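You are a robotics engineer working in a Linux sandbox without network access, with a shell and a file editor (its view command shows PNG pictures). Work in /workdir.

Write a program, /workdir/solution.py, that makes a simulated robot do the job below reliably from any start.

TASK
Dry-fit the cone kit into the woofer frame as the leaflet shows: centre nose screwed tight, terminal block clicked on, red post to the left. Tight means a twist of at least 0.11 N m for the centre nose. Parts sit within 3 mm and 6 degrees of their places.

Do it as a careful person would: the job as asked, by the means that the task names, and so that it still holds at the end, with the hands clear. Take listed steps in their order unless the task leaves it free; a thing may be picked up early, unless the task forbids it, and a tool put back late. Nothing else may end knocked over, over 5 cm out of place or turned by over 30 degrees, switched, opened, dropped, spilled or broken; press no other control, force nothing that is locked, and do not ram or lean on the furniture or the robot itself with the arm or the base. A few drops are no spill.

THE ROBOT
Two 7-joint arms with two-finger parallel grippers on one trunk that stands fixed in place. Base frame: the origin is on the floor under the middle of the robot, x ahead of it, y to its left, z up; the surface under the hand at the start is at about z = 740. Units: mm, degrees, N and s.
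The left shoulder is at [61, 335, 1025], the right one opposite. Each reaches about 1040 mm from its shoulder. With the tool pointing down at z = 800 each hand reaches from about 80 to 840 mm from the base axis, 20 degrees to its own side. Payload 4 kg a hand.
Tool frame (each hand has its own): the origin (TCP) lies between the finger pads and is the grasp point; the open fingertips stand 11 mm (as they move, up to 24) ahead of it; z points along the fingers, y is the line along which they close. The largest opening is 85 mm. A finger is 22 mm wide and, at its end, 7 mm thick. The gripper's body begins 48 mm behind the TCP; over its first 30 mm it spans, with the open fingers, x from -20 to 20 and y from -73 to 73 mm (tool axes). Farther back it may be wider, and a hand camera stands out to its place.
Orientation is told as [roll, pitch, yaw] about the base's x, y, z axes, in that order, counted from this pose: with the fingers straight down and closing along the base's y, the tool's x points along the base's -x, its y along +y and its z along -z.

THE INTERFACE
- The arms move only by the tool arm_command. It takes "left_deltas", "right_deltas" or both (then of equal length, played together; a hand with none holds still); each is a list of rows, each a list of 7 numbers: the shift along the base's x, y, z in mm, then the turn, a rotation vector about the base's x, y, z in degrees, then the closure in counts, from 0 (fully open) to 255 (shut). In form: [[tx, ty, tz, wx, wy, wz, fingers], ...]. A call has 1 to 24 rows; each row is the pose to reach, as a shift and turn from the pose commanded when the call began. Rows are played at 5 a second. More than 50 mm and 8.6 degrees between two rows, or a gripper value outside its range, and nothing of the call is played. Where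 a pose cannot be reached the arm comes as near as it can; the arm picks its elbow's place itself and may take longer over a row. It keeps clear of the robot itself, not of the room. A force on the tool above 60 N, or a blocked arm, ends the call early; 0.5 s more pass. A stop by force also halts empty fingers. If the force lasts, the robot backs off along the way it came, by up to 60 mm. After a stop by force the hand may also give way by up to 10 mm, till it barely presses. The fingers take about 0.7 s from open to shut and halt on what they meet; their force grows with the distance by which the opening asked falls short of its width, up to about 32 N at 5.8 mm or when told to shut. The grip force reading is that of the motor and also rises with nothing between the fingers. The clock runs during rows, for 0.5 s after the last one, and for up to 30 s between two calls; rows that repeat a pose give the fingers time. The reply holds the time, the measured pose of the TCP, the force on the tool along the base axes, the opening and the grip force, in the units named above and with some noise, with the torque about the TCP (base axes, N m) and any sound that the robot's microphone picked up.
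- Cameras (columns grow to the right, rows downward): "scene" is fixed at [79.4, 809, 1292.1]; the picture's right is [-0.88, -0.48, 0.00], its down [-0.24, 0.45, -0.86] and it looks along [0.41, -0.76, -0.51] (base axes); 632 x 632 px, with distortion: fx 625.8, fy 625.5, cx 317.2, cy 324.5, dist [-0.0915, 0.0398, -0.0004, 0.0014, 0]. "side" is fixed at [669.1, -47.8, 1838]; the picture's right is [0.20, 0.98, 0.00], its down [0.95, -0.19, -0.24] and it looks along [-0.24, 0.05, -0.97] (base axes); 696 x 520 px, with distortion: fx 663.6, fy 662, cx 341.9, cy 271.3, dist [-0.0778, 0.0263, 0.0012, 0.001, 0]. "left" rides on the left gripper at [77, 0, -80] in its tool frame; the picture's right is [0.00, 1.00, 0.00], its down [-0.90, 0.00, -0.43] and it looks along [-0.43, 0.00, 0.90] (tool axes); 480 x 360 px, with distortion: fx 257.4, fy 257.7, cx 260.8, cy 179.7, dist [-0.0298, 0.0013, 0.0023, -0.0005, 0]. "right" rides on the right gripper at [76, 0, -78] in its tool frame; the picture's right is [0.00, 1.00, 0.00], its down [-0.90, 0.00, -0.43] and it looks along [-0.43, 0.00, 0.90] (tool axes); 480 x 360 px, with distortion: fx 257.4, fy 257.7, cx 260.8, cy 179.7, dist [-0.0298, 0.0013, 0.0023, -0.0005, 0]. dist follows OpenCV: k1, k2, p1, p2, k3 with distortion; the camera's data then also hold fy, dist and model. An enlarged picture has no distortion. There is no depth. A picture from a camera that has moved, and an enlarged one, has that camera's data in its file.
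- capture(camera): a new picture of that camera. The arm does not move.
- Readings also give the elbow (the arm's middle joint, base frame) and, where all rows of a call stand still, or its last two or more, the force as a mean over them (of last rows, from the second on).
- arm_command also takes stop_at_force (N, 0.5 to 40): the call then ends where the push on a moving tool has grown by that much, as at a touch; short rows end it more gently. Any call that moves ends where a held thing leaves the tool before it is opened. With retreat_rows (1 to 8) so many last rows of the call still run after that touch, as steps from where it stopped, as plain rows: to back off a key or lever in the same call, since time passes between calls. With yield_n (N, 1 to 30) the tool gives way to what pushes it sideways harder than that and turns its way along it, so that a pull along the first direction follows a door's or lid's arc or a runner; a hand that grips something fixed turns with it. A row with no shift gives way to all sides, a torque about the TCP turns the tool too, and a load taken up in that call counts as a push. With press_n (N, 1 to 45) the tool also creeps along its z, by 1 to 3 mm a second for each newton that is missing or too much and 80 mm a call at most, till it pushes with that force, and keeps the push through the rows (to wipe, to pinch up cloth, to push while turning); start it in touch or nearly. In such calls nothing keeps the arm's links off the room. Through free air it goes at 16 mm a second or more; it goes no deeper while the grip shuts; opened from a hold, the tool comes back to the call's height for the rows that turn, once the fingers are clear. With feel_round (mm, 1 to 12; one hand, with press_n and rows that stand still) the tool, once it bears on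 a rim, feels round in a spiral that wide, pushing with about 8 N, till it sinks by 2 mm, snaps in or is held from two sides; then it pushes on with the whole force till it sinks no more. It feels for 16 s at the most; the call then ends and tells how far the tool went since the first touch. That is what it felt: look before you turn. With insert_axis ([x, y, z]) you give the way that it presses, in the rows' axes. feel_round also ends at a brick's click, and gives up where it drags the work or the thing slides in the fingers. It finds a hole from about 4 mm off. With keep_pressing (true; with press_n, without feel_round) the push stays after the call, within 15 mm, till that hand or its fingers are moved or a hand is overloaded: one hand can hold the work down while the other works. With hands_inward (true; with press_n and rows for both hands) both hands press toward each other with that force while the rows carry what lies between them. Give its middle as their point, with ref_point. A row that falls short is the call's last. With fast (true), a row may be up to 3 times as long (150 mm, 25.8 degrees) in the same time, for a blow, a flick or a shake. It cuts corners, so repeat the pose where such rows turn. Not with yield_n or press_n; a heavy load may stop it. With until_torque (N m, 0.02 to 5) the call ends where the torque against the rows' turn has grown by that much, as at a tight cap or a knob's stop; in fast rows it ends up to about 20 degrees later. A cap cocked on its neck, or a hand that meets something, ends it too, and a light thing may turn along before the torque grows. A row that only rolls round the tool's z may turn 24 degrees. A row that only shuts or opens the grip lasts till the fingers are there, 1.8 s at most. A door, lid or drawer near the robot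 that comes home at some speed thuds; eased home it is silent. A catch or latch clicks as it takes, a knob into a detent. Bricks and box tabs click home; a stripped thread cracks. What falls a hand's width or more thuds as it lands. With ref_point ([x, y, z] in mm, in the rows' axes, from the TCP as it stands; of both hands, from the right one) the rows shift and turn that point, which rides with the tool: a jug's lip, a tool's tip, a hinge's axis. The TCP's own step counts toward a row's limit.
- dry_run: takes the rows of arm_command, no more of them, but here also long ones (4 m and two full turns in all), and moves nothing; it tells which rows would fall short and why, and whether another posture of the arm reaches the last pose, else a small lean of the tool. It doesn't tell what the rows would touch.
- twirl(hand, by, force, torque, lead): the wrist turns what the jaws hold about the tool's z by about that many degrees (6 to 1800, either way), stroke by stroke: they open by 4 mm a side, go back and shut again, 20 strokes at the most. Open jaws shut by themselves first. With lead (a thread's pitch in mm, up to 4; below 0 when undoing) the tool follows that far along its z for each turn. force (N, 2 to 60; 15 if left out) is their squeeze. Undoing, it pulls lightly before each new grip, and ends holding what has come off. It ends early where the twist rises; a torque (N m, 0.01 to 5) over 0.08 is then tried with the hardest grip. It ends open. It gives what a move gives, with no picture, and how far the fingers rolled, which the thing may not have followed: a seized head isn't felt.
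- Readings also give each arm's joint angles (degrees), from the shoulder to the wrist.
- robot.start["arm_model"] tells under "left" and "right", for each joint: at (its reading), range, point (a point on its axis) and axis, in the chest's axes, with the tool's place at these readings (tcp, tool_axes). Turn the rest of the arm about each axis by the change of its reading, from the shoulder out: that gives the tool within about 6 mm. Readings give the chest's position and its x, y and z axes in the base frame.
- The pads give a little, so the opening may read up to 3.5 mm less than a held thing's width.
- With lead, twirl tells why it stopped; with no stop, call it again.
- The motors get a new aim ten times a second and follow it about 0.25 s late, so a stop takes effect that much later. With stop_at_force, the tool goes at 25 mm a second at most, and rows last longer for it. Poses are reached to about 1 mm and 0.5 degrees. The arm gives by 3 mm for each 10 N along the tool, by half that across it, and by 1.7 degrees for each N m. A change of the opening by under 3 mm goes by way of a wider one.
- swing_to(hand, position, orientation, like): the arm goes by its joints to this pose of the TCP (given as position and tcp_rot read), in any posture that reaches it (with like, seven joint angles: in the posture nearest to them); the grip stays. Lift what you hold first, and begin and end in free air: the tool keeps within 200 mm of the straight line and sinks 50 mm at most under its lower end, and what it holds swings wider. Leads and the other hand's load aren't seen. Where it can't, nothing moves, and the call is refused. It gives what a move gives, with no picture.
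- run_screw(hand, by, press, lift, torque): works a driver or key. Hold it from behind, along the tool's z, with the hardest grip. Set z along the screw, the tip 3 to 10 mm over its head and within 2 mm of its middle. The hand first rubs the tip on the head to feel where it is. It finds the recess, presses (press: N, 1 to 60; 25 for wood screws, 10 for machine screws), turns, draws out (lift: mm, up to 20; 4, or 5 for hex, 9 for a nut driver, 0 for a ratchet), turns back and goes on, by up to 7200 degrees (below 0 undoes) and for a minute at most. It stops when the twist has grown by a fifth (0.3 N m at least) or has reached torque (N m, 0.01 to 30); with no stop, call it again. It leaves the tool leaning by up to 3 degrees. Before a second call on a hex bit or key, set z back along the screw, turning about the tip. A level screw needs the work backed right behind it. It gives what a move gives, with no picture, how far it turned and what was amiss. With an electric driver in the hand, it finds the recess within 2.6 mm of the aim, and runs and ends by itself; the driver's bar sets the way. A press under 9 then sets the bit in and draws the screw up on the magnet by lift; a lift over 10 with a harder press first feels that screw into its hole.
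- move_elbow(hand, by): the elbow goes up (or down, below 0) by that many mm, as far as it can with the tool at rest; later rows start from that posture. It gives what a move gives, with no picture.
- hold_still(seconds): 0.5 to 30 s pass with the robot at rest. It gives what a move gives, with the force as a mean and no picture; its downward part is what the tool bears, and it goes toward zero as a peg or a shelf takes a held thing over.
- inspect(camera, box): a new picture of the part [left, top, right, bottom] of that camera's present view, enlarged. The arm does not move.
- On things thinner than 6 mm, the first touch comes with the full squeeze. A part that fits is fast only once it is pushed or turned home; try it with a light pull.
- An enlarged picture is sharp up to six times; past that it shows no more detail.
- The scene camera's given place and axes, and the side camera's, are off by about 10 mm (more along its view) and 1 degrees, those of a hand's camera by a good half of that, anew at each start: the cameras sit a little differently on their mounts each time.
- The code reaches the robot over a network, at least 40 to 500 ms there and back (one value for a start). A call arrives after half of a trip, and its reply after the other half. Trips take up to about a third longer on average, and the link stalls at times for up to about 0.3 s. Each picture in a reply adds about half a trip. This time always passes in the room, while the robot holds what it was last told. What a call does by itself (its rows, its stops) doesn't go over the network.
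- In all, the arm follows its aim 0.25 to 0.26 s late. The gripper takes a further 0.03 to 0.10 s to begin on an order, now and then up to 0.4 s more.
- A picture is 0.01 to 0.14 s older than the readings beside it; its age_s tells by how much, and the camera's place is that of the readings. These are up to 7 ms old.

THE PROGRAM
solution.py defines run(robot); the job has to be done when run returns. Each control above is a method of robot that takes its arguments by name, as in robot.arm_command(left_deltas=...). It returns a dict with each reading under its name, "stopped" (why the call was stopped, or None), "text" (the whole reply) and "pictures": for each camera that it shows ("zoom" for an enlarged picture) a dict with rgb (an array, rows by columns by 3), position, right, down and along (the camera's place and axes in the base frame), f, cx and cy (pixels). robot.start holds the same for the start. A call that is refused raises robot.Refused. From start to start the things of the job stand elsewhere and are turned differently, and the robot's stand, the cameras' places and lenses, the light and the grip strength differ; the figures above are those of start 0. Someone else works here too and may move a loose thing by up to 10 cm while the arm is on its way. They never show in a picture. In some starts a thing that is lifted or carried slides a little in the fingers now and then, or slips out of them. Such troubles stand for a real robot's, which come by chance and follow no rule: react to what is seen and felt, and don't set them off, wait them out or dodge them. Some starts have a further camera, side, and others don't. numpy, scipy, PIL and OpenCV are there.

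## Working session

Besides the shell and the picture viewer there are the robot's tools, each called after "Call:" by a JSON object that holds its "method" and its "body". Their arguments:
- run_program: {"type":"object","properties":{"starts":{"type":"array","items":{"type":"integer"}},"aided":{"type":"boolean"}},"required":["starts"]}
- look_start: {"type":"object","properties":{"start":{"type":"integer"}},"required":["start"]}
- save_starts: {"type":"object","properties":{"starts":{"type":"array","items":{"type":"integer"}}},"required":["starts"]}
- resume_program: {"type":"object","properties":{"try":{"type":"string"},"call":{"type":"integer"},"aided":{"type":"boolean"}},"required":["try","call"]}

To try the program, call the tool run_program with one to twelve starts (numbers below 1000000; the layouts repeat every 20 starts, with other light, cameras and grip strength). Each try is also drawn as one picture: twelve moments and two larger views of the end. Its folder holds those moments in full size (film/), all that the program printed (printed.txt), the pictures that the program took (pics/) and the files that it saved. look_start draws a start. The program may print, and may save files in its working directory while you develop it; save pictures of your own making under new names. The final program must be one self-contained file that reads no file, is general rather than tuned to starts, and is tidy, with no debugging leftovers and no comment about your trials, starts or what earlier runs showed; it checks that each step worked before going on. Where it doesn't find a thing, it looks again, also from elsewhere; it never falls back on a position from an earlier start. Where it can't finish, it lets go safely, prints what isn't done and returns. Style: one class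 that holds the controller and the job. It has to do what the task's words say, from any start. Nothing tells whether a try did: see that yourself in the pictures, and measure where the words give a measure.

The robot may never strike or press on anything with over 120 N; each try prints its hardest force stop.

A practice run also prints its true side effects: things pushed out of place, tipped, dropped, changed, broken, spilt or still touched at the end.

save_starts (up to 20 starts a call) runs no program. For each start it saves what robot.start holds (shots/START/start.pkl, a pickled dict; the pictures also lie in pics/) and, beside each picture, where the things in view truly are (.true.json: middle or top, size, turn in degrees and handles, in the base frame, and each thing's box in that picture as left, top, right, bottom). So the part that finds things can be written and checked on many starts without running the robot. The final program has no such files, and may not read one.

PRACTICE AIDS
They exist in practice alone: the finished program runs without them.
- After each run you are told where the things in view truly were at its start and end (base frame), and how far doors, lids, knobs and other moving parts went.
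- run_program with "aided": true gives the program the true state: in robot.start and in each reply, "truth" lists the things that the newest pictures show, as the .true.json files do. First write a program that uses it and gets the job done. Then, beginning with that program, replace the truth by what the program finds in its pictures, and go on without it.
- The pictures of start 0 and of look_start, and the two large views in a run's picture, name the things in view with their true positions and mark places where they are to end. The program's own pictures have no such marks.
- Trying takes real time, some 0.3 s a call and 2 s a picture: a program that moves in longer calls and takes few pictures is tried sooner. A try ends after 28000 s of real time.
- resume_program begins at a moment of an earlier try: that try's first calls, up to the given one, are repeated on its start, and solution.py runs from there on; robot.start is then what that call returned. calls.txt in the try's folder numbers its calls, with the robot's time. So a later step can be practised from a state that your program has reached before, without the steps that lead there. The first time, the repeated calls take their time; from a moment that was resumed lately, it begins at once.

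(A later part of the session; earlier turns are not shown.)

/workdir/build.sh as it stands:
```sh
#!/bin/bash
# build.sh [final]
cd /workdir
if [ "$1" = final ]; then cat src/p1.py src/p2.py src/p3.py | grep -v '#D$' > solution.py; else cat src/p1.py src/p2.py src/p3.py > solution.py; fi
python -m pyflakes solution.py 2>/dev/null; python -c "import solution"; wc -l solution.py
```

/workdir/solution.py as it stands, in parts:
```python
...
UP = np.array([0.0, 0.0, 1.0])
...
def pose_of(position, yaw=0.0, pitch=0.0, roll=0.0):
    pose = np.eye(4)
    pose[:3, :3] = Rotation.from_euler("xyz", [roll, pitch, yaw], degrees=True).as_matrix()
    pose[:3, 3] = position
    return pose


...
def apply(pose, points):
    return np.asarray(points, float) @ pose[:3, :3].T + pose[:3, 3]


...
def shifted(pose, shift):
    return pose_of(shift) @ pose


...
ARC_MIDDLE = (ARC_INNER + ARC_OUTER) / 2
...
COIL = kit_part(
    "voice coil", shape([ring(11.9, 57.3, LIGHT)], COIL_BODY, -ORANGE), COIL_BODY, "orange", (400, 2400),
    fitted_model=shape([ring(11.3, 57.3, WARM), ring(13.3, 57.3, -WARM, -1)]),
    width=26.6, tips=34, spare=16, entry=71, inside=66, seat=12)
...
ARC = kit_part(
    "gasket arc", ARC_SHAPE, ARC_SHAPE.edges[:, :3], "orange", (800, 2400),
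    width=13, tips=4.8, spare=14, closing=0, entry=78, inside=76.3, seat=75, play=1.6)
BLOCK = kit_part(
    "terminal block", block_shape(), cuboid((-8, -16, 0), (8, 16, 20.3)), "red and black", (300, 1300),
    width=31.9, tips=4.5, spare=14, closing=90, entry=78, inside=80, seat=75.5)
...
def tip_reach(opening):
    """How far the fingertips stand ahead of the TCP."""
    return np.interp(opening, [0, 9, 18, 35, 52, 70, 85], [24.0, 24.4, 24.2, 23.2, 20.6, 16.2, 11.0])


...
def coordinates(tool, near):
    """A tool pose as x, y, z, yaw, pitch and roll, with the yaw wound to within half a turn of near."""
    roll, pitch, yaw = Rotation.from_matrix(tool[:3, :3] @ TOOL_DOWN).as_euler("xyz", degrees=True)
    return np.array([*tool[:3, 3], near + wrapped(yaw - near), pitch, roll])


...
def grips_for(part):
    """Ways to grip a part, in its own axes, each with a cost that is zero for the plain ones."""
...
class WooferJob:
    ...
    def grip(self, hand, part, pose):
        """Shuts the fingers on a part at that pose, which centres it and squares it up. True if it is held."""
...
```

```bash
cd /workdir && sed -n 421,820p src/p3.py
```

```text
                    self.update_frame(hand, pose)
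            view = self.look_at(hand, self.frame[hand][:3, 3] + RIM_Z * UP, 112, 230, 15)
            starts = [self.frame[hand] @ pose_of([0, 0, 0], turn) for turn in (0, -3, 3, -7, -12)]
            pose, quality = best_fit(view, self.frame_model(), starts, [4, 4, 0, 0, 0, 4], hidden=self.shade(hand))
            self.dbg = f'frame q{quality:.2f} {(pose[:2, 3] - self.frame[hand][:2, 3]).round(1)} {yaw_of(pose):.1f}'  #D
            if quality > 0.45:
                self.update_frame(hand, pose)
                return view
            print('   ', self.dbg, self.picno('noframe'))  #D
        raise RuntimeError("the frame was lost from sight")

    def measure_frame(self, hand):
        """Sees where the frame stands under the load. False if it is not about where it was."""
        view = self.photo(hand, apply(self.frame[hand], [RIM_Z * UP]), 110)
        pose, quality = best_fit(view, self.frame_model(), round_about(self.frame[hand], 2), [1.5, 1.5, 0, 0, 0, 0.3],
                                 (2, 1, 0.6), self.shade(hand, behind_load=True))
        print(f'   frame q{quality:.2f}', (pose[:2, 3] - self.frame[hand][:2, 3]).round(1), round(yaw_of(pose) - yaw_of(self.frame[hand]), 1), 'yaw', round(self.aim[hand][3]), self.picno('frame'))  #D
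        if quality > 0.38:
            self.update_frame(hand, pose)
        return quality > 0.38

    def search(self, part, spots):
        """Looks for a part, standing or fallen: round the spots where it has been, then all over the table."""
        kinds = [part, *(each for each in FALLEN if each.name == part.name)]
        looks = [(spot, side) for side in (0, 1) for spot in spots] + [(None, 0)] * 2
        for spot, side in looks:
            if not self.missing(part):
                return
            if spot is None:
                views = self.survey()
                self.loose = []
                self.note_parts(views["left"] + views["right"], [*KIT.values(), *FALLEN])
            else:
                point = np.array([*spot[:2], self.frame[self.hand][2, 3]])
                hand = self.hand_for(point)
                self.take_turn(hand)
                yaw = self.easy_yaw(hand, point) + SIDE[hand] * (120 if side else -120)
                self.note_parts([self.look_at(hand, point, 170, 360, 13, yaw=yaw)], kinds)
            print('   search', part.name, None if spot is None else spot.round(), [(i.pose[:2, 3].round(), i.part.rest is not None, round(float(i.quality), 2)) for i in self.loose if i.part.name == part.name], self.picno('search'))  #D

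    # ------------------------------------------------------------ picking up and putting down

    def holding(self, hand):
        return (abs(self.state[hand + "_width"] - self.load.part.width) < 3.6 and self.state[hand + "_grip_force"] > 8
                and "left the tool" not in (self.state["stopped"] or ""))

    def best_grip(self, hand, item):
        """The grip, in the part's axes, with most room among those not yet tried in vain; and its merit."""
        boxes, obstacles = hand_boxes(item.part.width + item.part.spare), self.obstacles(hand, item)
        obstacles = obstacles[norm((obstacles - item.pose[:3, 3])[:, :2]) < 330]
        rated = []
        for grip, cost in grips_for(item.part):
            tool = item.pose @ grip
            cost += 12 * sum(norm((tool - bad)[:3, 3]) < 8 and tool[:3, 0] @ bad[:3, 0] > 0.8 for _, bad in self.bad_grips)
            rated.append((grip, self.merit(hand, tool, boxes, np.vstack([obstacles, np.zeros(3)])) - cost))
        return max(rated, key=lambda pair: pair[1])

    def pick(self, hand, item):
        """Grips a part and makes it the load. False if it is not where it was thought to be, or not caught."""
        part, (grip, _) = item.part, self.best_grip(hand, item)
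        self.opening[hand], over = part.width + part.spare, part.height - part.tips
        room = clearance(item.pose @ grip, hand_boxes(self.opening[hand]), self.obstacles(hand, item))  #D
        self.bad_grips.append((hand, item.pose @ grip))
        if not self.travel(hand, shifted(item.pose @ grip, (over + 12) * UP)):
            print('   no way', self.reading(hand).round(1), self.state['stopped'])  #D
            return False
        view = self.photo(hand, body_of(item), 20)
        perched = item.pose[2, 3] > self.frame[hand][2, 3] + 5
        spread = [8, 8, 2 * perched, 3 * perched, 3 * perched, 0 if part.closing is None else 8]
        pose, quality = best_fit(view, part.model, round_about(item.pose, 4), spread, hidden=self.shade(hand))
        print(part.name, hand, 't', self.state['t'], 'at', self.aim[hand].round(), 'grip', coordinates(grip, 0).round(), 'room', round(room), f'look q{quality:.2f}', (pose[:2, 3] - item.pose[:2, 3]).round(1), self.picno('look'))  #D
        if quality < 0.45:
            return False
        item.pose = pose
        self.move(hand, shifted(pose @ grip, (over + 4) * UP), step=10, rest=0)
        self.move(hand, pose @ grip, step=5, stop_at_force=4)
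        if norm(self.reading(hand)[:3] - (pose @ grip)[:3, 3]) > 3:
            print('   blocked', self.reading(hand).round(1), (pose @ grip)[:3, 3].round(1), self.state['stopped'])  #D
            return False
        self.loose = [other for other in self.loose if other is not item]
        if not self.grip(hand, part, pose):
            return False
        self.bad_grips.pop()
        return True

    def grip(self, hand, part, pose):
        """Shuts the fingers on a part at that pose, which centres it and squares it up. True if it is held."""
        self.set_fingers(hand, part.width - part.squeeze)
        held, tips = np.linalg.inv(self.tool(hand)) @ pose, tip_reach(part.width) * UP
        held = pose_of(tips, roll=np.degrees(np.arcsin(held[1, 2])) * np.sign(held[2, 2])) @ shifted(held, -tips)
        strip = held[1, 3] if part is not ARC else (np.sign(held[1, 0]) * ARC_MIDDLE + apply(held, [-ARC_MIDDLE, 0, 0])[1])
        self.load = thing(part, shifted(held, [0, -strip, 0]))
        if not self.holding(hand):
            print('   not held', self.state[hand + '_width'], self.state[hand + '_grip_force'])  #D
            return False
        level, free = self.sight_load(hand)
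        self.load.pose = level.pose if level.quality > 0.45 else self.load.pose
        self.load.bias = np.linalg.inv(free.pose) @ level.pose if level.quality > 0.45 else np.eye(4)
        return True

    def sight_load(self, hand):
        """The load as the camera sees it: once at its known depth and lean in the fingers, once with both free."""
        part, tool = self.load.part, self.tool(hand)
        view = self.photo(hand, apply(tool, body_of(self.load)), 8)
        model, hidden, turn = placed(part.model, self.load.pose), self.shade(hand), 0 if part.closing is None else 3
        starts = [tool @ pose_of([shift, 0, 0]) for shift in (0, -2, 2, -4, 4)]
        level = best_fit(view, model, starts, [2, 2, 0, 0, 0, turn], (2, 1, 0.6), hidden)
        free = best_fit(view, model, [level[0], *starts], [2, 2, 2, 0, 3, turn], (3, 1.5, 1, 0.6), hidden)
        if free[1] < 0.6:
            starts = [free[0]] + [tool @ pose_of([x, 0, z], pitch=pitch)
                                  for x in (-6, 0, 6) for z in (0, 5, 10) for pitch in (-14, 0, 14)]
            free = best_fit(view, model, starts, [4, 2, 4, 0, 8, turn], (5, 3, 1.5, 1, 0.6), hidden)
        d = lambda p: np.r_[(np.linalg.inv(tool) @ p)[:3, 3], Rotation.from_matrix(tool[:3, :3].T @ p[:3, :3]).as_rotvec(degrees=True)].round(1)  #D
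        print('   hand', self.state[hand + '_width'], f'q{level[1]:.2f}', d(level[0])[[0, 1, 5]], f'free q{free[1]:.2f}', d(free[0])[[0, 1, 2, 4, 5]], self.picno('hand'))  #D
        return [thing(part, np.linalg.inv(tool) @ pose @ self.load.pose, quality) for pose, quality in (level, free)]

    def measure_load(self, hand):
        """Sees how the part lies in the fingers now. False if it is not seen there."""
        level, free = self.sight_load(hand)
        slid = free.pose @ self.load.bias
        change = np.linalg.inv(self.load.pose) @ slid
        if free.quality > max(0.45, level.quality + 0.1) and (abs(change[2, 3]) > 1.8 or tilt_of(change) > 2.5):
            print('   SLID', change[:3, 3].round(1), tilt_of(change).round(1))  #D
            self.load.pose = slid
        elif level.quality > 0.4:
            self.load.pose = level.pose
        return max(level.quality, free.quality) > 0.4

    def let_go(self, hand):
        """Opens the fingers by as much as there is room for and draws them up."""
        if self.load:
            part, self.load = self.load.part, None
            self.set_fingers(hand, part.width + min(part.spare, 8))
        self.rise(hand, max(0, self.carrying_height(hand, self.tool(hand)) - self.aim[hand][2]), step=25, rest=0)

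    def free_spot(self, hand, grips):
        """A pose on the table where the load has room, and so has the hand in each of these grips."""
        part, obstacles = self.load.part, self.obstacles(hand)
        corners, table_z = self.table[:, 0], self.frame[hand][2, 3]
        spots = [spot for spot in cuboid((*corners.min(0), table_z), (*corners.max(0), table_z), 25)
                 if cv2.pointPolygonTest(self.table, spot[:2].tolist(), True) > min(part.radius, 45)]

        def appeal(spot):
            both_reach = all(self.lean_for(each, tool_pose(spot + 30 * UP)) < 0.1 for each in SIDE)
            room = min(norm((obstacles - spot)[:, :2]).min() - part.radius, 90)
            return room + 30 * both_reach - 0.05 * norm((spot - self.aim[hand][:3])[:2])

        def merit(pose):
            sideways = abs(pose[:2, 1] @ (pose[:3, 3] - self.shoulder[hand])[:2]) / norm((pose[:3, 3] - self.shoulder[hand])[:2])
            return (min(self.merit(hand, pose @ grip, hand_boxes(part.width + part.spare), obstacles)
                        - 10 * self.lean_for(hand, pose @ grip) for grip in grips)
                    + 0.3 * appeal(pose[:3, 3]) + 25 * sideways * (len(grips) > 1))

        return max((pose_of(spot, yaw) for spot in sorted(spots, key=appeal)[-12:] for yaw in range(0, 360, 30)), key=merit)

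    def touch_down(self, hand, pose):
        """Lowers the load onto the table at that pose and opens the fingers. True if it got there."""
        part, tool = self.load.part, pose @ np.linalg.inv(self.load.pose)
        self.move(hand, shifted(tool, -6 * UP), step=2.5, stop_at_force=2.5)
        print('   down', self.state['t'], (self.reading(hand) - coordinates(tool, self.aim[hand][3])).round(1), self.state[hand + '_joint angles'], self.state[hand + '_width'], self.state['stopped'])  #D
        landed = self.holding(hand) and self.foot_height(hand) < 8
        self.load = None
        self.set_fingers(hand, part.width + part.spare)
        return landed

    def set_down(self, hand):
        """Puts the load on a free spot of the table. A part that had fallen over is stood up there.

        For that the fingers grip it anew, leaning toward its top, and swing over by a quarter turn.
        """
        part, upright = self.load.part, KIT[self.load.part.name]
        grips = [np.linalg.inv(self.load.pose)]
        if part.rest is not None:
            yaw, pitch = (180, -35) if grips[0][0, 0] > 0 else (0, 55)
            regrip = grip_pose(part, yaw, pitch)
            standing = pose_of([part.rest[2, 3], 0, 0]) @ np.linalg.inv(part.rest)
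            grips += [regrip, standing @ regrip]
        spot = self.free_spot(hand, grips)
        print('   set down', spot[:3, 3].round(), yaw_of(spot).round(), [coordinates(g, 0).round() for g in grips], self.state['t'])  #D
        landed = self.travel(hand, shifted(spot @ grips[0], 12 * UP), rest=0) and self.touch_down(hand, spot)
        if landed and part.rest is not None:
            self.move(hand, shifted(spot @ regrip, 5 * UP), step=5, rest=0)
            self.move(hand, spot @ regrip, step=2.5, stop_at_force=4)
            self.set_fingers(hand, part.width - part.squeeze)
            self.load = thing(upright, np.linalg.inv(self.tool(hand)) @ spot @ part.rest)
            spot = spot @ standing @ part.rest
            landed = (self.holding(hand) and self.rise(hand, 35, step=15, rest=0)
                      and self.move(hand, shifted(spot @ np.linalg.inv(self.load.pose), 22 * UP))
                      and self.touch_down(hand, spot))
        if landed:
            self.loose.append(thing(upright, spot))
        self.let_go(hand)

    # ------------------------------------------------------------ fitting

    def places_for(self, part):
        """The poses, in the frame's axes, that are still free for this part."""
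        if part is ARC:
            slots = [pose_of(ARC_MIDDLE * heading(angle) + ARC.seat * UP, angle) for angle in (0.0, 90.0, 180.0, 270.0)]
            return [slot for slot in slots if not any(np.allclose(slot, item.pose) for item in self.fitted)]
        if part is BLOCK:
            return [pose_of([-PIN_RADIUS, 0, BLOCK_HOME_Z])]
        return [pose_of([0, 0, NOSE_TIGHT_Z if part is NOSE else part.seat])]

    def tool_for(self, hand, place, height):
        """The tool pose that holds the load over its place, with its foot that high above the table."""
        return shifted(self.frame[hand] @ place, (height - place[2, 3]) * UP) @ np.linalg.inv(self.load.pose)

    def foot_height(self, hand):
        return (self.tool(hand) @ self.load.pose)[2, 3] - self.frame[hand][2, 3]

    def best_place(self, hand):
        """The place that the hand brings its load to most easily; None if it can't, holding it as it does."""
        part, obstacles = self.load.part, np.vstack([self.fixtures, np.zeros(3)])
        turns = range(0, 360, 15) if part.closing is None else [0]
        places = [place @ pose_of([0, 0, 0], turn) for place in self.places_for(part) for turn in turns]
        tools = [self.tool_for(hand, place, part.entry) for place in places]
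        merits = [self.merit(hand, tool, self.outline_of_hand(hand), obstacles) - 20 * self.lean_for(hand, tool)
                  for tool in tools]
        best = int(np.argmax(merits))
        return places[best] if merits[best] > -10 and self.load.pose[2, 2] < -np.cos(np.radians(7)) else None

    def lower(self, hand, place):
        """Lowers the load to its seat. Where it meets an edge it is lifted and tried at the likeliest other spot."""
        part = self.load.part
        spots = np.stack(np.meshgrid(*[np.arange(-3.5, 3.6, 0.25)] * 2, [0.0]), -1)[:, :, 0]
        belief = np.exp(-0.5 * (norm(spots) / 1.3) ** 2)
        for _ in range(16):
            chance = gaussian_filter(belief, 2.6 * part.play, mode="constant")
            goal = place @ pose_of(spots[np.unravel_index(chance.argmax(), chance.shape)])
            self.settle(hand, self.tool_for(hand, goal, part.entry + 2.5))
            self.move(hand, self.tool_for(hand, goal, max(part.inside - 2, part.seat - 3) - 2 * (part is BLOCK)), step=1.2, stop_at_force=2)
            print('   probe', (np.linalg.inv(place) @ goal)[:2, 3].round(1), self.load_offset(hand, place), self.state[hand + '_width'], self.sounds)  #D
            if not self.holding(hand) or self.foot_height(hand) < part.inside:
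                break
            tried = np.linalg.inv(self.frame[hand] @ place) @ self.tool(hand) @ self.load.pose
            belief[norm((spots - tried[:3, 3])[..., :2]) < part.play] *= 0.15
        if not self.holding(hand) or self.foot_height(hand) > part.inside:
            return False
        for attempt in range(4 if part.closing is None else 0):
            start = min(part.seat + 7, part.inside - 1)
            if self.foot_height(hand) > start + 3:
                self.move(hand, self.tool_for(hand, place, start), step=5, rest=0, stop_at_force=4)
            if self.holding(hand):
                self.settle(hand, self.tool_for(hand, place, start))
                self.move(hand, self.tool_for(hand, place, part.seat - 4), step=1.5, stop_at_force=2.5 + 1.5 * attempt)
            print('   lower', self.load_offset(hand, place), self.state[hand + '_width'], self.sounds)  #D
            if not self.holding(hand) or self.foot_height(hand) < part.seat + 1.8:
                break
        return self.holding(hand) and (part.closing is not None or self.foot_height(hand) < part.seat + 2.8)

    def load_offset(self, hand, place):  #D
        o = np.linalg.inv(self.frame[hand] @ place) @ self.tool(hand) @ self.load.pose  #D
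        return [*o[:2, 3].round(1).tolist(), round(float(yaw_of(o)), 1), round(float(self.foot_height(hand)), 1)]  #D

    def screw_tight(self, hand):
        """Turns the nose down its thread and tightens it. True if it came down and took the full twist."""
        def on_axis(rolled, yaw):
            foot = max(NOSE.seat - rolled / 360, NOSE_TIGHT_Z)
            return np.array([*apply(self.frame[hand], (foot + NOSE.tips + tip_reach(NOSE.width)) * UP), yaw, 0, 0])

        rolled = 0.0
        if self.load.pose[2, 2] > -np.cos(np.radians(1.5)) or abs(self.load.pose[0, 3]) > 1.5:
            self.set_fingers(hand, NOSE.width + 8)
            self.move(hand, on_axis(0, self.aim[hand][3]), step=5)
        for _ in range(7):
            self.accept(self.robot.twirl(hand=hand, by=720, force=20, torque=0.14, lead=1.0))
            self.aim[hand], self.opening[hand] = self.reading(hand), self.state[hand + "_width"]
            rolled += self.state["fingers rolled"]
            print('   twirl', self.state['t'], self.state['fingers rolled'], self.aim[hand].round(1), round(self.foot_height(hand), 1), self.state['stopped'])  #D
            if self.state["stopped"]:
                break
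            self.move(hand, on_axis(rolled, self.aim[hand][3]))
        easy = self.easy_yaw(hand, self.aim[hand][:3])
        self.move(hand, on_axis(rolled, easy + np.clip(self.aim[hand][3] - easy, -110, 140)))
        self.set_fingers(hand, 0)
        self.play(hand, [self.aim[hand]] * 4, press_n=8)
        for _ in range(3):
            before = self.aim[hand][3]  #D
            self.play(hand, [self.aim[hand] - [0, 0, 0, 0.5 * row, 0, 0] for row in range(1, 21)], until_torque=NOSE_TORQUE)
            print('   tighten', round(self.aim[hand][3] - before, 1), self.state[hand + '_moment'], self.state[hand + '_width'], round(self.foot_height(hand), 1), self.state['stopped'], self.sounds)  #D
            if "torque grew" in (self.state["stopped"] or ""):
                return self.holding(hand)
        return False

    def click_on(self, hand):
        """Presses the block onto its pins, feeling for them if need be. True if it clicked."""
        for options in ({"press_n": 10}, {"press_n": 12, "feel_round": 3}, {"press_n": 16}):
            if "snap" not in self.sounds and self.holding(hand):
                self.play(hand, [self.aim[hand]] * 6, **options)
                print('   press', options, round(self.foot_height(hand), 1), self.sounds)  #D
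        return "snap" in self.sounds or self.holding(hand) and self.foot_height(hand) < BLOCK_HOME_Z + 1

    def insert(self, hand, place):
        """Carries the load over its place and fits it. False if it is lost, won't go in or the frame has moved."""
        part = self.load.part
        if not self.travel(hand, self.tool_for(hand, place, part.entry + 14)) or not self.holding(hand):
            return False
        if not (self.measure_load(hand) and self.measure_frame(hand)) or self.best_place(hand) is None:
            return False
        self.sounds = ""
        if not self.lower(hand, place):
            return False
        return self.screw_tight(hand) if part is NOSE else self.click_on(hand) if part is BLOCK else True

    def sits_in(self, hand, view, part, place):
        """Whether the view shows the part in that place."""
        start = self.frame[hand] @ place
        pose, quality = best_fit(view, part.fitted_model, round_about(start, 2),
                                 [2, 2, 0, 0, 0, 0 if part.closing is None else 2], (2, 1, 0.6), self.shade(hand))
        o = np.linalg.inv(start) @ pose; print(f'   check {part.name[:6]} q{quality:.2f}', o[:2, 3].round(1), round(yaw_of(o), 1), self.dbg, self.picno('check'))  #D
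        return quality > 0.4 and norm((pose - start)[:2, 3]) < 3.5

    def find_perched(self, hand, view, part):
        """A part that has come to rest over its place, too high or crooked; None if there is none."""
        starts = [nudged(self.frame[hand] @ shifted(place, rise * UP), np.array([0, 0, 0, *tilt[:2], 0]))
                  for place in self.places_for(part) for rise in np.arange(0, part.entry - place[2, 3] + 6, 6)
                  for tilt in (np.zeros(3), *(12 * heading(np.arange(0, 360, 90.0))))]
        pose, quality = best_fit(view, part.model, starts, [4, 4, 4, 8, 8, 0 if part.closing is None else 6],
                                 (5, 3, 1.5, 0.8, 0.6), self.shade(hand))
        print(f'   perched q{quality:.2f}', (np.linalg.inv(self.frame[hand]) @ pose)[:3, 3].round(1), tilt_of(pose).round(1))  #D
        return thing(part, pose, quality)

    def fit_part(self, part):
        """One step of the leaflet, begun anew when the part has been moved, has slipped or won't go in."""
        spots = []
        for _ in range(8):
            self.search(part, spots)
            items = [item for item in self.loose if item.part.name == part.name]
            if not items:
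                raise RuntimeError(f"the {part.name} was not found")
            item = max(items, key=lambda each: min(self.best_grip(self.hand_for(each.pose[:3, 3]), each)[1], 15)
                       + 3 * (self.hand_for(each.pose[:3, 3]) == self.hand))
            hand = self.hand_for(item.pose[:3, 3])
            self.take_turn(hand)
            spots = [item.pose[:3, 3]]
            if not self.pick(hand, item):
                self.loose = [other for other in self.loose if other is not item]
                self.let_go(hand)
                self.truths(part.name, 'MISSED')  #D
                continue
            place = self.best_place(hand) if item.part is part else None
            done = place is not None and self.insert(hand, place)
            if not done and self.holding(hand):
                self.set_down(hand)
            else:
                self.let_go(hand)
            spots = [self.reading(hand)[:3], *spots][::1 if place is None else -1]
            if place is None:
                self.truths(part.name, 'MOVED')  #D
                continue
            self.fitted.append(thing(part, place))
            view = self.see_frame(hand)
            seated = self.sits_in(hand, view, part, place)
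            self.truths(part.name, (done, seated))  #D
            if seated and (done or part not in (NOSE, BLOCK)):
                return
            self.fitted.pop()
            if self.missing(part):
                perched = self.find_perched(hand, view, part)
                if perched.quality > 0.55:
                    self.loose.append(perched)
        raise RuntimeError(f"the {part.name} could not be fitted")

    def picno(self, tag=''):  #D
        h = self.hand  #D
        self.log = getattr(self, 'log', []) + [dict(tag=tag, n=self.zooms, hand=h, tool=self.tool(h), width=self.state[h + '_width'], mount=self.mount[h], balance=self.balance[h], frame=self.frame[h], load=self.load and (self.load.part.name, self.load.pose), fitted=[(i.part.name, i.pose) for i in self.fitted])]  #D
        __import__('pickle').dump(self.log, open('log.pkl', 'wb'))  #D
        return '#%d' % self.zooms  #D

    def truths(self, name, tag):  #D
        good = tag == (True, True)  #D
        r = self.state if good or 'truth' not in self.robot.start else self.robot.capture(camera='scene')  #D
        f = self.frame[self.hand][:2, 3]  #D
        print('   =>', tag if isinstance(tag, str) else tuple(map(bool, tag)), self.state['t'], [(t['name'][:6], *map(int, t['centre']), int(t['yaw']), t['tilt']) for t in r.get('truth', []) if t['name'] == name and (not good or norm(t['centre'][:2] - f) < 110)], np.round(self.ext))  #D

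    def run(self):
        try:
            self.get_bearings()
            for part in STEPS:
                self.fit_part(part)
            print("The woofer is dry-fitted.")
        except (RuntimeError, self.robot.Refused) as trouble:
            print(f"Stopped: {trouble}. Not done: {', '.join(part.name for part in STEPS[len(self.fitted):])}.")
        if self.load and self.holding(self.hand):
            self.set_down(self.hand)
        if self.frame:
            self.let_go(self.hand)
            self.park(self.hand)


def run(robot):
    WooferJob(robot).run()
```

```bash
cd /workdir && cat lg.py && ./build.sh && cat > t1.py <<'E'
from solution import *
np.set_printoptions(suppress=True, precision=2, linewidth=200)
# grip(): roll removal and centring
for part in (ARC, BLOCK, COIL):
    worst=0
    for g,c in grips_for(part):
        pose=pose_of([500,0,740],33)
        tool=pose@g
        tool2=tool@pose_of([0.3,1.0,0])
        held, tips = np.linalg.inv(tool2) @ pose, tip_reach(part.width) * UP
        held2 = pose_of(tips, roll=np.degrees(np.arcsin(held[1, 2])) * np.sign(held[2, 2])) @ shifted(held, -tips)
        strip = held2[1, 3] if part is not ARC else (np.sign(held2[1, 0]) * ARC_MIDDLE + apply(held2, [-ARC_MIDDLE, 0, 0])[1])
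        if part is not COIL or c==0 and worst==0: print(part.name, coordinates(g,0), c, 'y-of-z', round(held[1,2],3), '->', round(held2[1,2],3), 'strip', round(strip,2))
        worst=1
E
python t1.py | awk 'NR<=22 || NR>50'
```

```text
"""offline access to logged pictures: from lg import *"""
import json,glob,pickle,sys
exec(open('/workdir/src/p1.py').read()); exec(open('/workdir/src/p2.py').read()); exec(open('/workdir/src/p3.py').read())
np.set_printoptions(suppress=True,linewidth=200,precision=2)
def zooms(run): return sorted(glob.glob(f'/workdir/runs/{run}/pics/*_zoom.png'),key=lambda f:int(f.split('/')[-1].split('_')[0]))
def zpic(run,n):
    f=zooms(run)[n]; d=json.load(open(f[:-4]+'.json')); d['rgb']=cv2.imread(f)[...,::-1].copy(); return d
def log(run): return pickle.load(open(f'/workdir/runs/{run}/log.pkl','rb'))
def lview(run,e,n=None): return make_view(zpic(run,e['n'] if n is None else n),e['mount'],e['balance'])
def job(e):
    j=WooferJob.__new__(WooferJob); h=e['hand']; j.hand=h
    j.tool=lambda hand:e['tool']; j.state={h+'_width':e['width']}; j.frame={'left':e['frame'],'right':e['frame']}
    j.load=e["load"] and thing(KIT[e["load"][0]],e["load"][1])
    j.fitted=[thing(KIT[a],b) for a,b in e["fitted"]]
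    return j
def draw(view,model,pose,k=1.3,reach=.6,hidden=None,txt=''):
    im=cv2.resize(np.clip(view.image,0,255).astype(np.uint8)[...,::-1],None,fx=k,fy=k,interpolation=cv2.INTER_CUBIC).copy()
    m=match_edges(view,model,pose,reach,hidden) if model is not None else None
    if m is not None:
        u=project(view,apply(pose,m.points)); g=abs(((u-m.pixels)*m.normals).sum(1))
        for p,ok in zip(u,m.found&(g<max(.8,.35*m.scale))):
            cv2.circle(im,tuple(np.round(((p+.5)*k-.5)*16).astype(int)),14,(0,255,0) if ok else (0,0,255),-1,shift=4)
    cv2.putText(im,txt,(3,14),0,.5,(255,255,0),1)
    return im
def crop(im,view,point,half,k=1.3,out=400):
    c=project(view,point)*k; r=int(half*pixels_per_mm(view,point)*k)
    return cv2.resize(cv2.getRectSubPix(im,(2*r,2*r),tuple(map(float,c))),(out,out),interpolation=cv2.INTER_CUBIC)
def sheet(T,cols,out='/workdir/pics/m1.png'):
    h=max(t.shape[0] for t in T); w=max(t.shape[1] for t in T)
    T=[cv2.copyMakeBorder(t,0,h-t.shape[0],0,w-t.shape[1],0) for t in T]
    while len(T)%cols: T.append(np.zeros_like(T[0]))
    cv2.imwrite(out,np.vstack([np.hstack(T[i:i+cols]) for i in range(0,len(T),cols)]))
1321 solution.py
gasket arc [ 0.    0.   29.11 90.    0.    0.  ] 0 y-of-z 0.0 -> 0.0 strip -1.0
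gasket arc [ -0.    -8.31  28.81  90.   -20.     0.  ] 16 y-of-z -0.0 -> -0.0 strip -1.0
gasket arc [ 0.    8.31 28.81 90.   20.    0.  ] 16 y-of-z 0.0 -> 0.0 strip -1.0
gasket arc [ -4.22   0.    29.84  90.     0.   -10.  ] 17 y-of-z -0.174 -> 0.0 strip -0.98
gasket arc [ 4.22 -0.   29.84 90.    0.   10.  ] 17 y-of-z 0.174 -> -0.0 strip -0.98
gasket arc [  0.     0.    29.11 -90.     0.     0.  ] 0 y-of-z 0.0 -> 0.0 strip -1.0
gasket arc [ -0.     8.31  28.81 -90.   -20.     0.  ] 16 y-of-z 0.0 -> 0.0 strip -1.0
gasket arc [  0.    -8.31  28.81 -90.    20.     0.  ] 16 y-of-z -0.0 -> -0.0 strip -1.0
gasket arc [  4.22   0.    29.84 -90.     0.   -10.  ] 17 y-of-z -0.174 -> 0.0 strip -0.98
gasket arc [ -4.22  -0.    29.84 -90.     0.    10.  ] 17 y-of-z 0.174 -> -0.0 strip -0.98
gasket arc [ -6.05 -28.45  29.11  66.     0.     0.  ] 10.0 y-of-z 0.0 -> 0.0 strip -1.0
gasket arc [ -9.43 -36.05  28.81  66.   -20.     0.  ] 26.0 y-of-z -0.0 -> -0.0 strip -1.0
gasket arc [ -2.67 -20.86  28.81  66.    20.     0.  ] 26.0 y-of-z 0.0 -> 0.0 strip -1.0
gasket arc [ -9.9  -26.73  29.84  66.     0.   -10.  ] 27.0 y-of-z -0.174 -> -0.0 strip -0.98
gasket arc [ -2.19 -30.17  29.84  66.     0.    10.  ] 27.0 y-of-z 0.174 -> 0.0 strip -0.98
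gasket arc [  -6.05  -28.45   29.11 -114.      0.      0.  ] 10.0 y-of-z 0.0 -> 0.0 strip -1.0
gasket arc [  -2.67  -20.86   28.81 -114.    -20.      0.  ] 26.0 y-of-z 0.0 -> 0.0 strip -1.0
gasket arc [  -9.43  -36.05   28.81 -114.     20.      0.  ] 26.0 y-of-z -0.0 -> -0.0 strip -1.0
gasket arc [  -2.19  -30.17   29.84 -114.      0.    -10.  ] 27.0 y-of-z -0.174 -> -0.0 strip -0.98
gasket arc [  -9.9   -26.73   29.84 -114.      0.     10.  ] 27.0 y-of-z 0.174 -> 0.0 strip -0.98
gasket arc [ -1.53 -14.54  29.11  78.     0.     0.  ] 8.0 y-of-z 0.0 -> 0.0 strip -1.0
gasket arc [ -3.26 -22.68  28.81  78.   -20.     0.  ] 24.0 y-of-z 0.0 -> 0.0 strip -1.0
terminal block [   0.      0.     27.88 -180.      0.      0.  ] 0 y-of-z 0.0 -> 0.0 strip -1.0
terminal block [   8.    -0.    26.5 -180.   -20.     0. ] 16 y-of-z 0.0 -> 0.0 strip -1.0
terminal block [  -8.     0.    26.5 -180.    20.     0. ] 16 y-of-z -0.0 -> -0.0 strip -1.0
terminal block [  -0.     -4.06   29.08 -180.      0.    -10.  ] 17 y-of-z -0.174 -> -0.0 strip -0.98
terminal block [   0.      4.06   29.08 -180.      0.     10.  ] 17 y-of-z 0.174 -> 0.0 strip -0.98
terminal block [ 0.    0.   27.88  0.    0.    0.  ] 0 y-of-z 0.0 -> 0.0 strip -1.0
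terminal block [ -8.    0.   26.5   0.  -20.    0. ] 16 y-of-z 0.0 -> 0.0 strip -1.0
terminal block [ 8.   0.  26.5  0.  20.   0. ] 16 y-of-z 0.0 -> 0.0 strip -1.0
terminal block [  0.     4.06  29.08   0.     0.   -10.  ] 17 y-of-z -0.174 -> -0.0 strip -0.98
terminal block [ 0.   -4.06 29.08  0.    0.   10.  ] 17 y-of-z 0.174 -> 0.0 strip -0.98
voice coil [ 0.    0.   57.69  0.    0.    0.  ] 0 y-of-z 0.0 -> 0.0 strip -1.0
```

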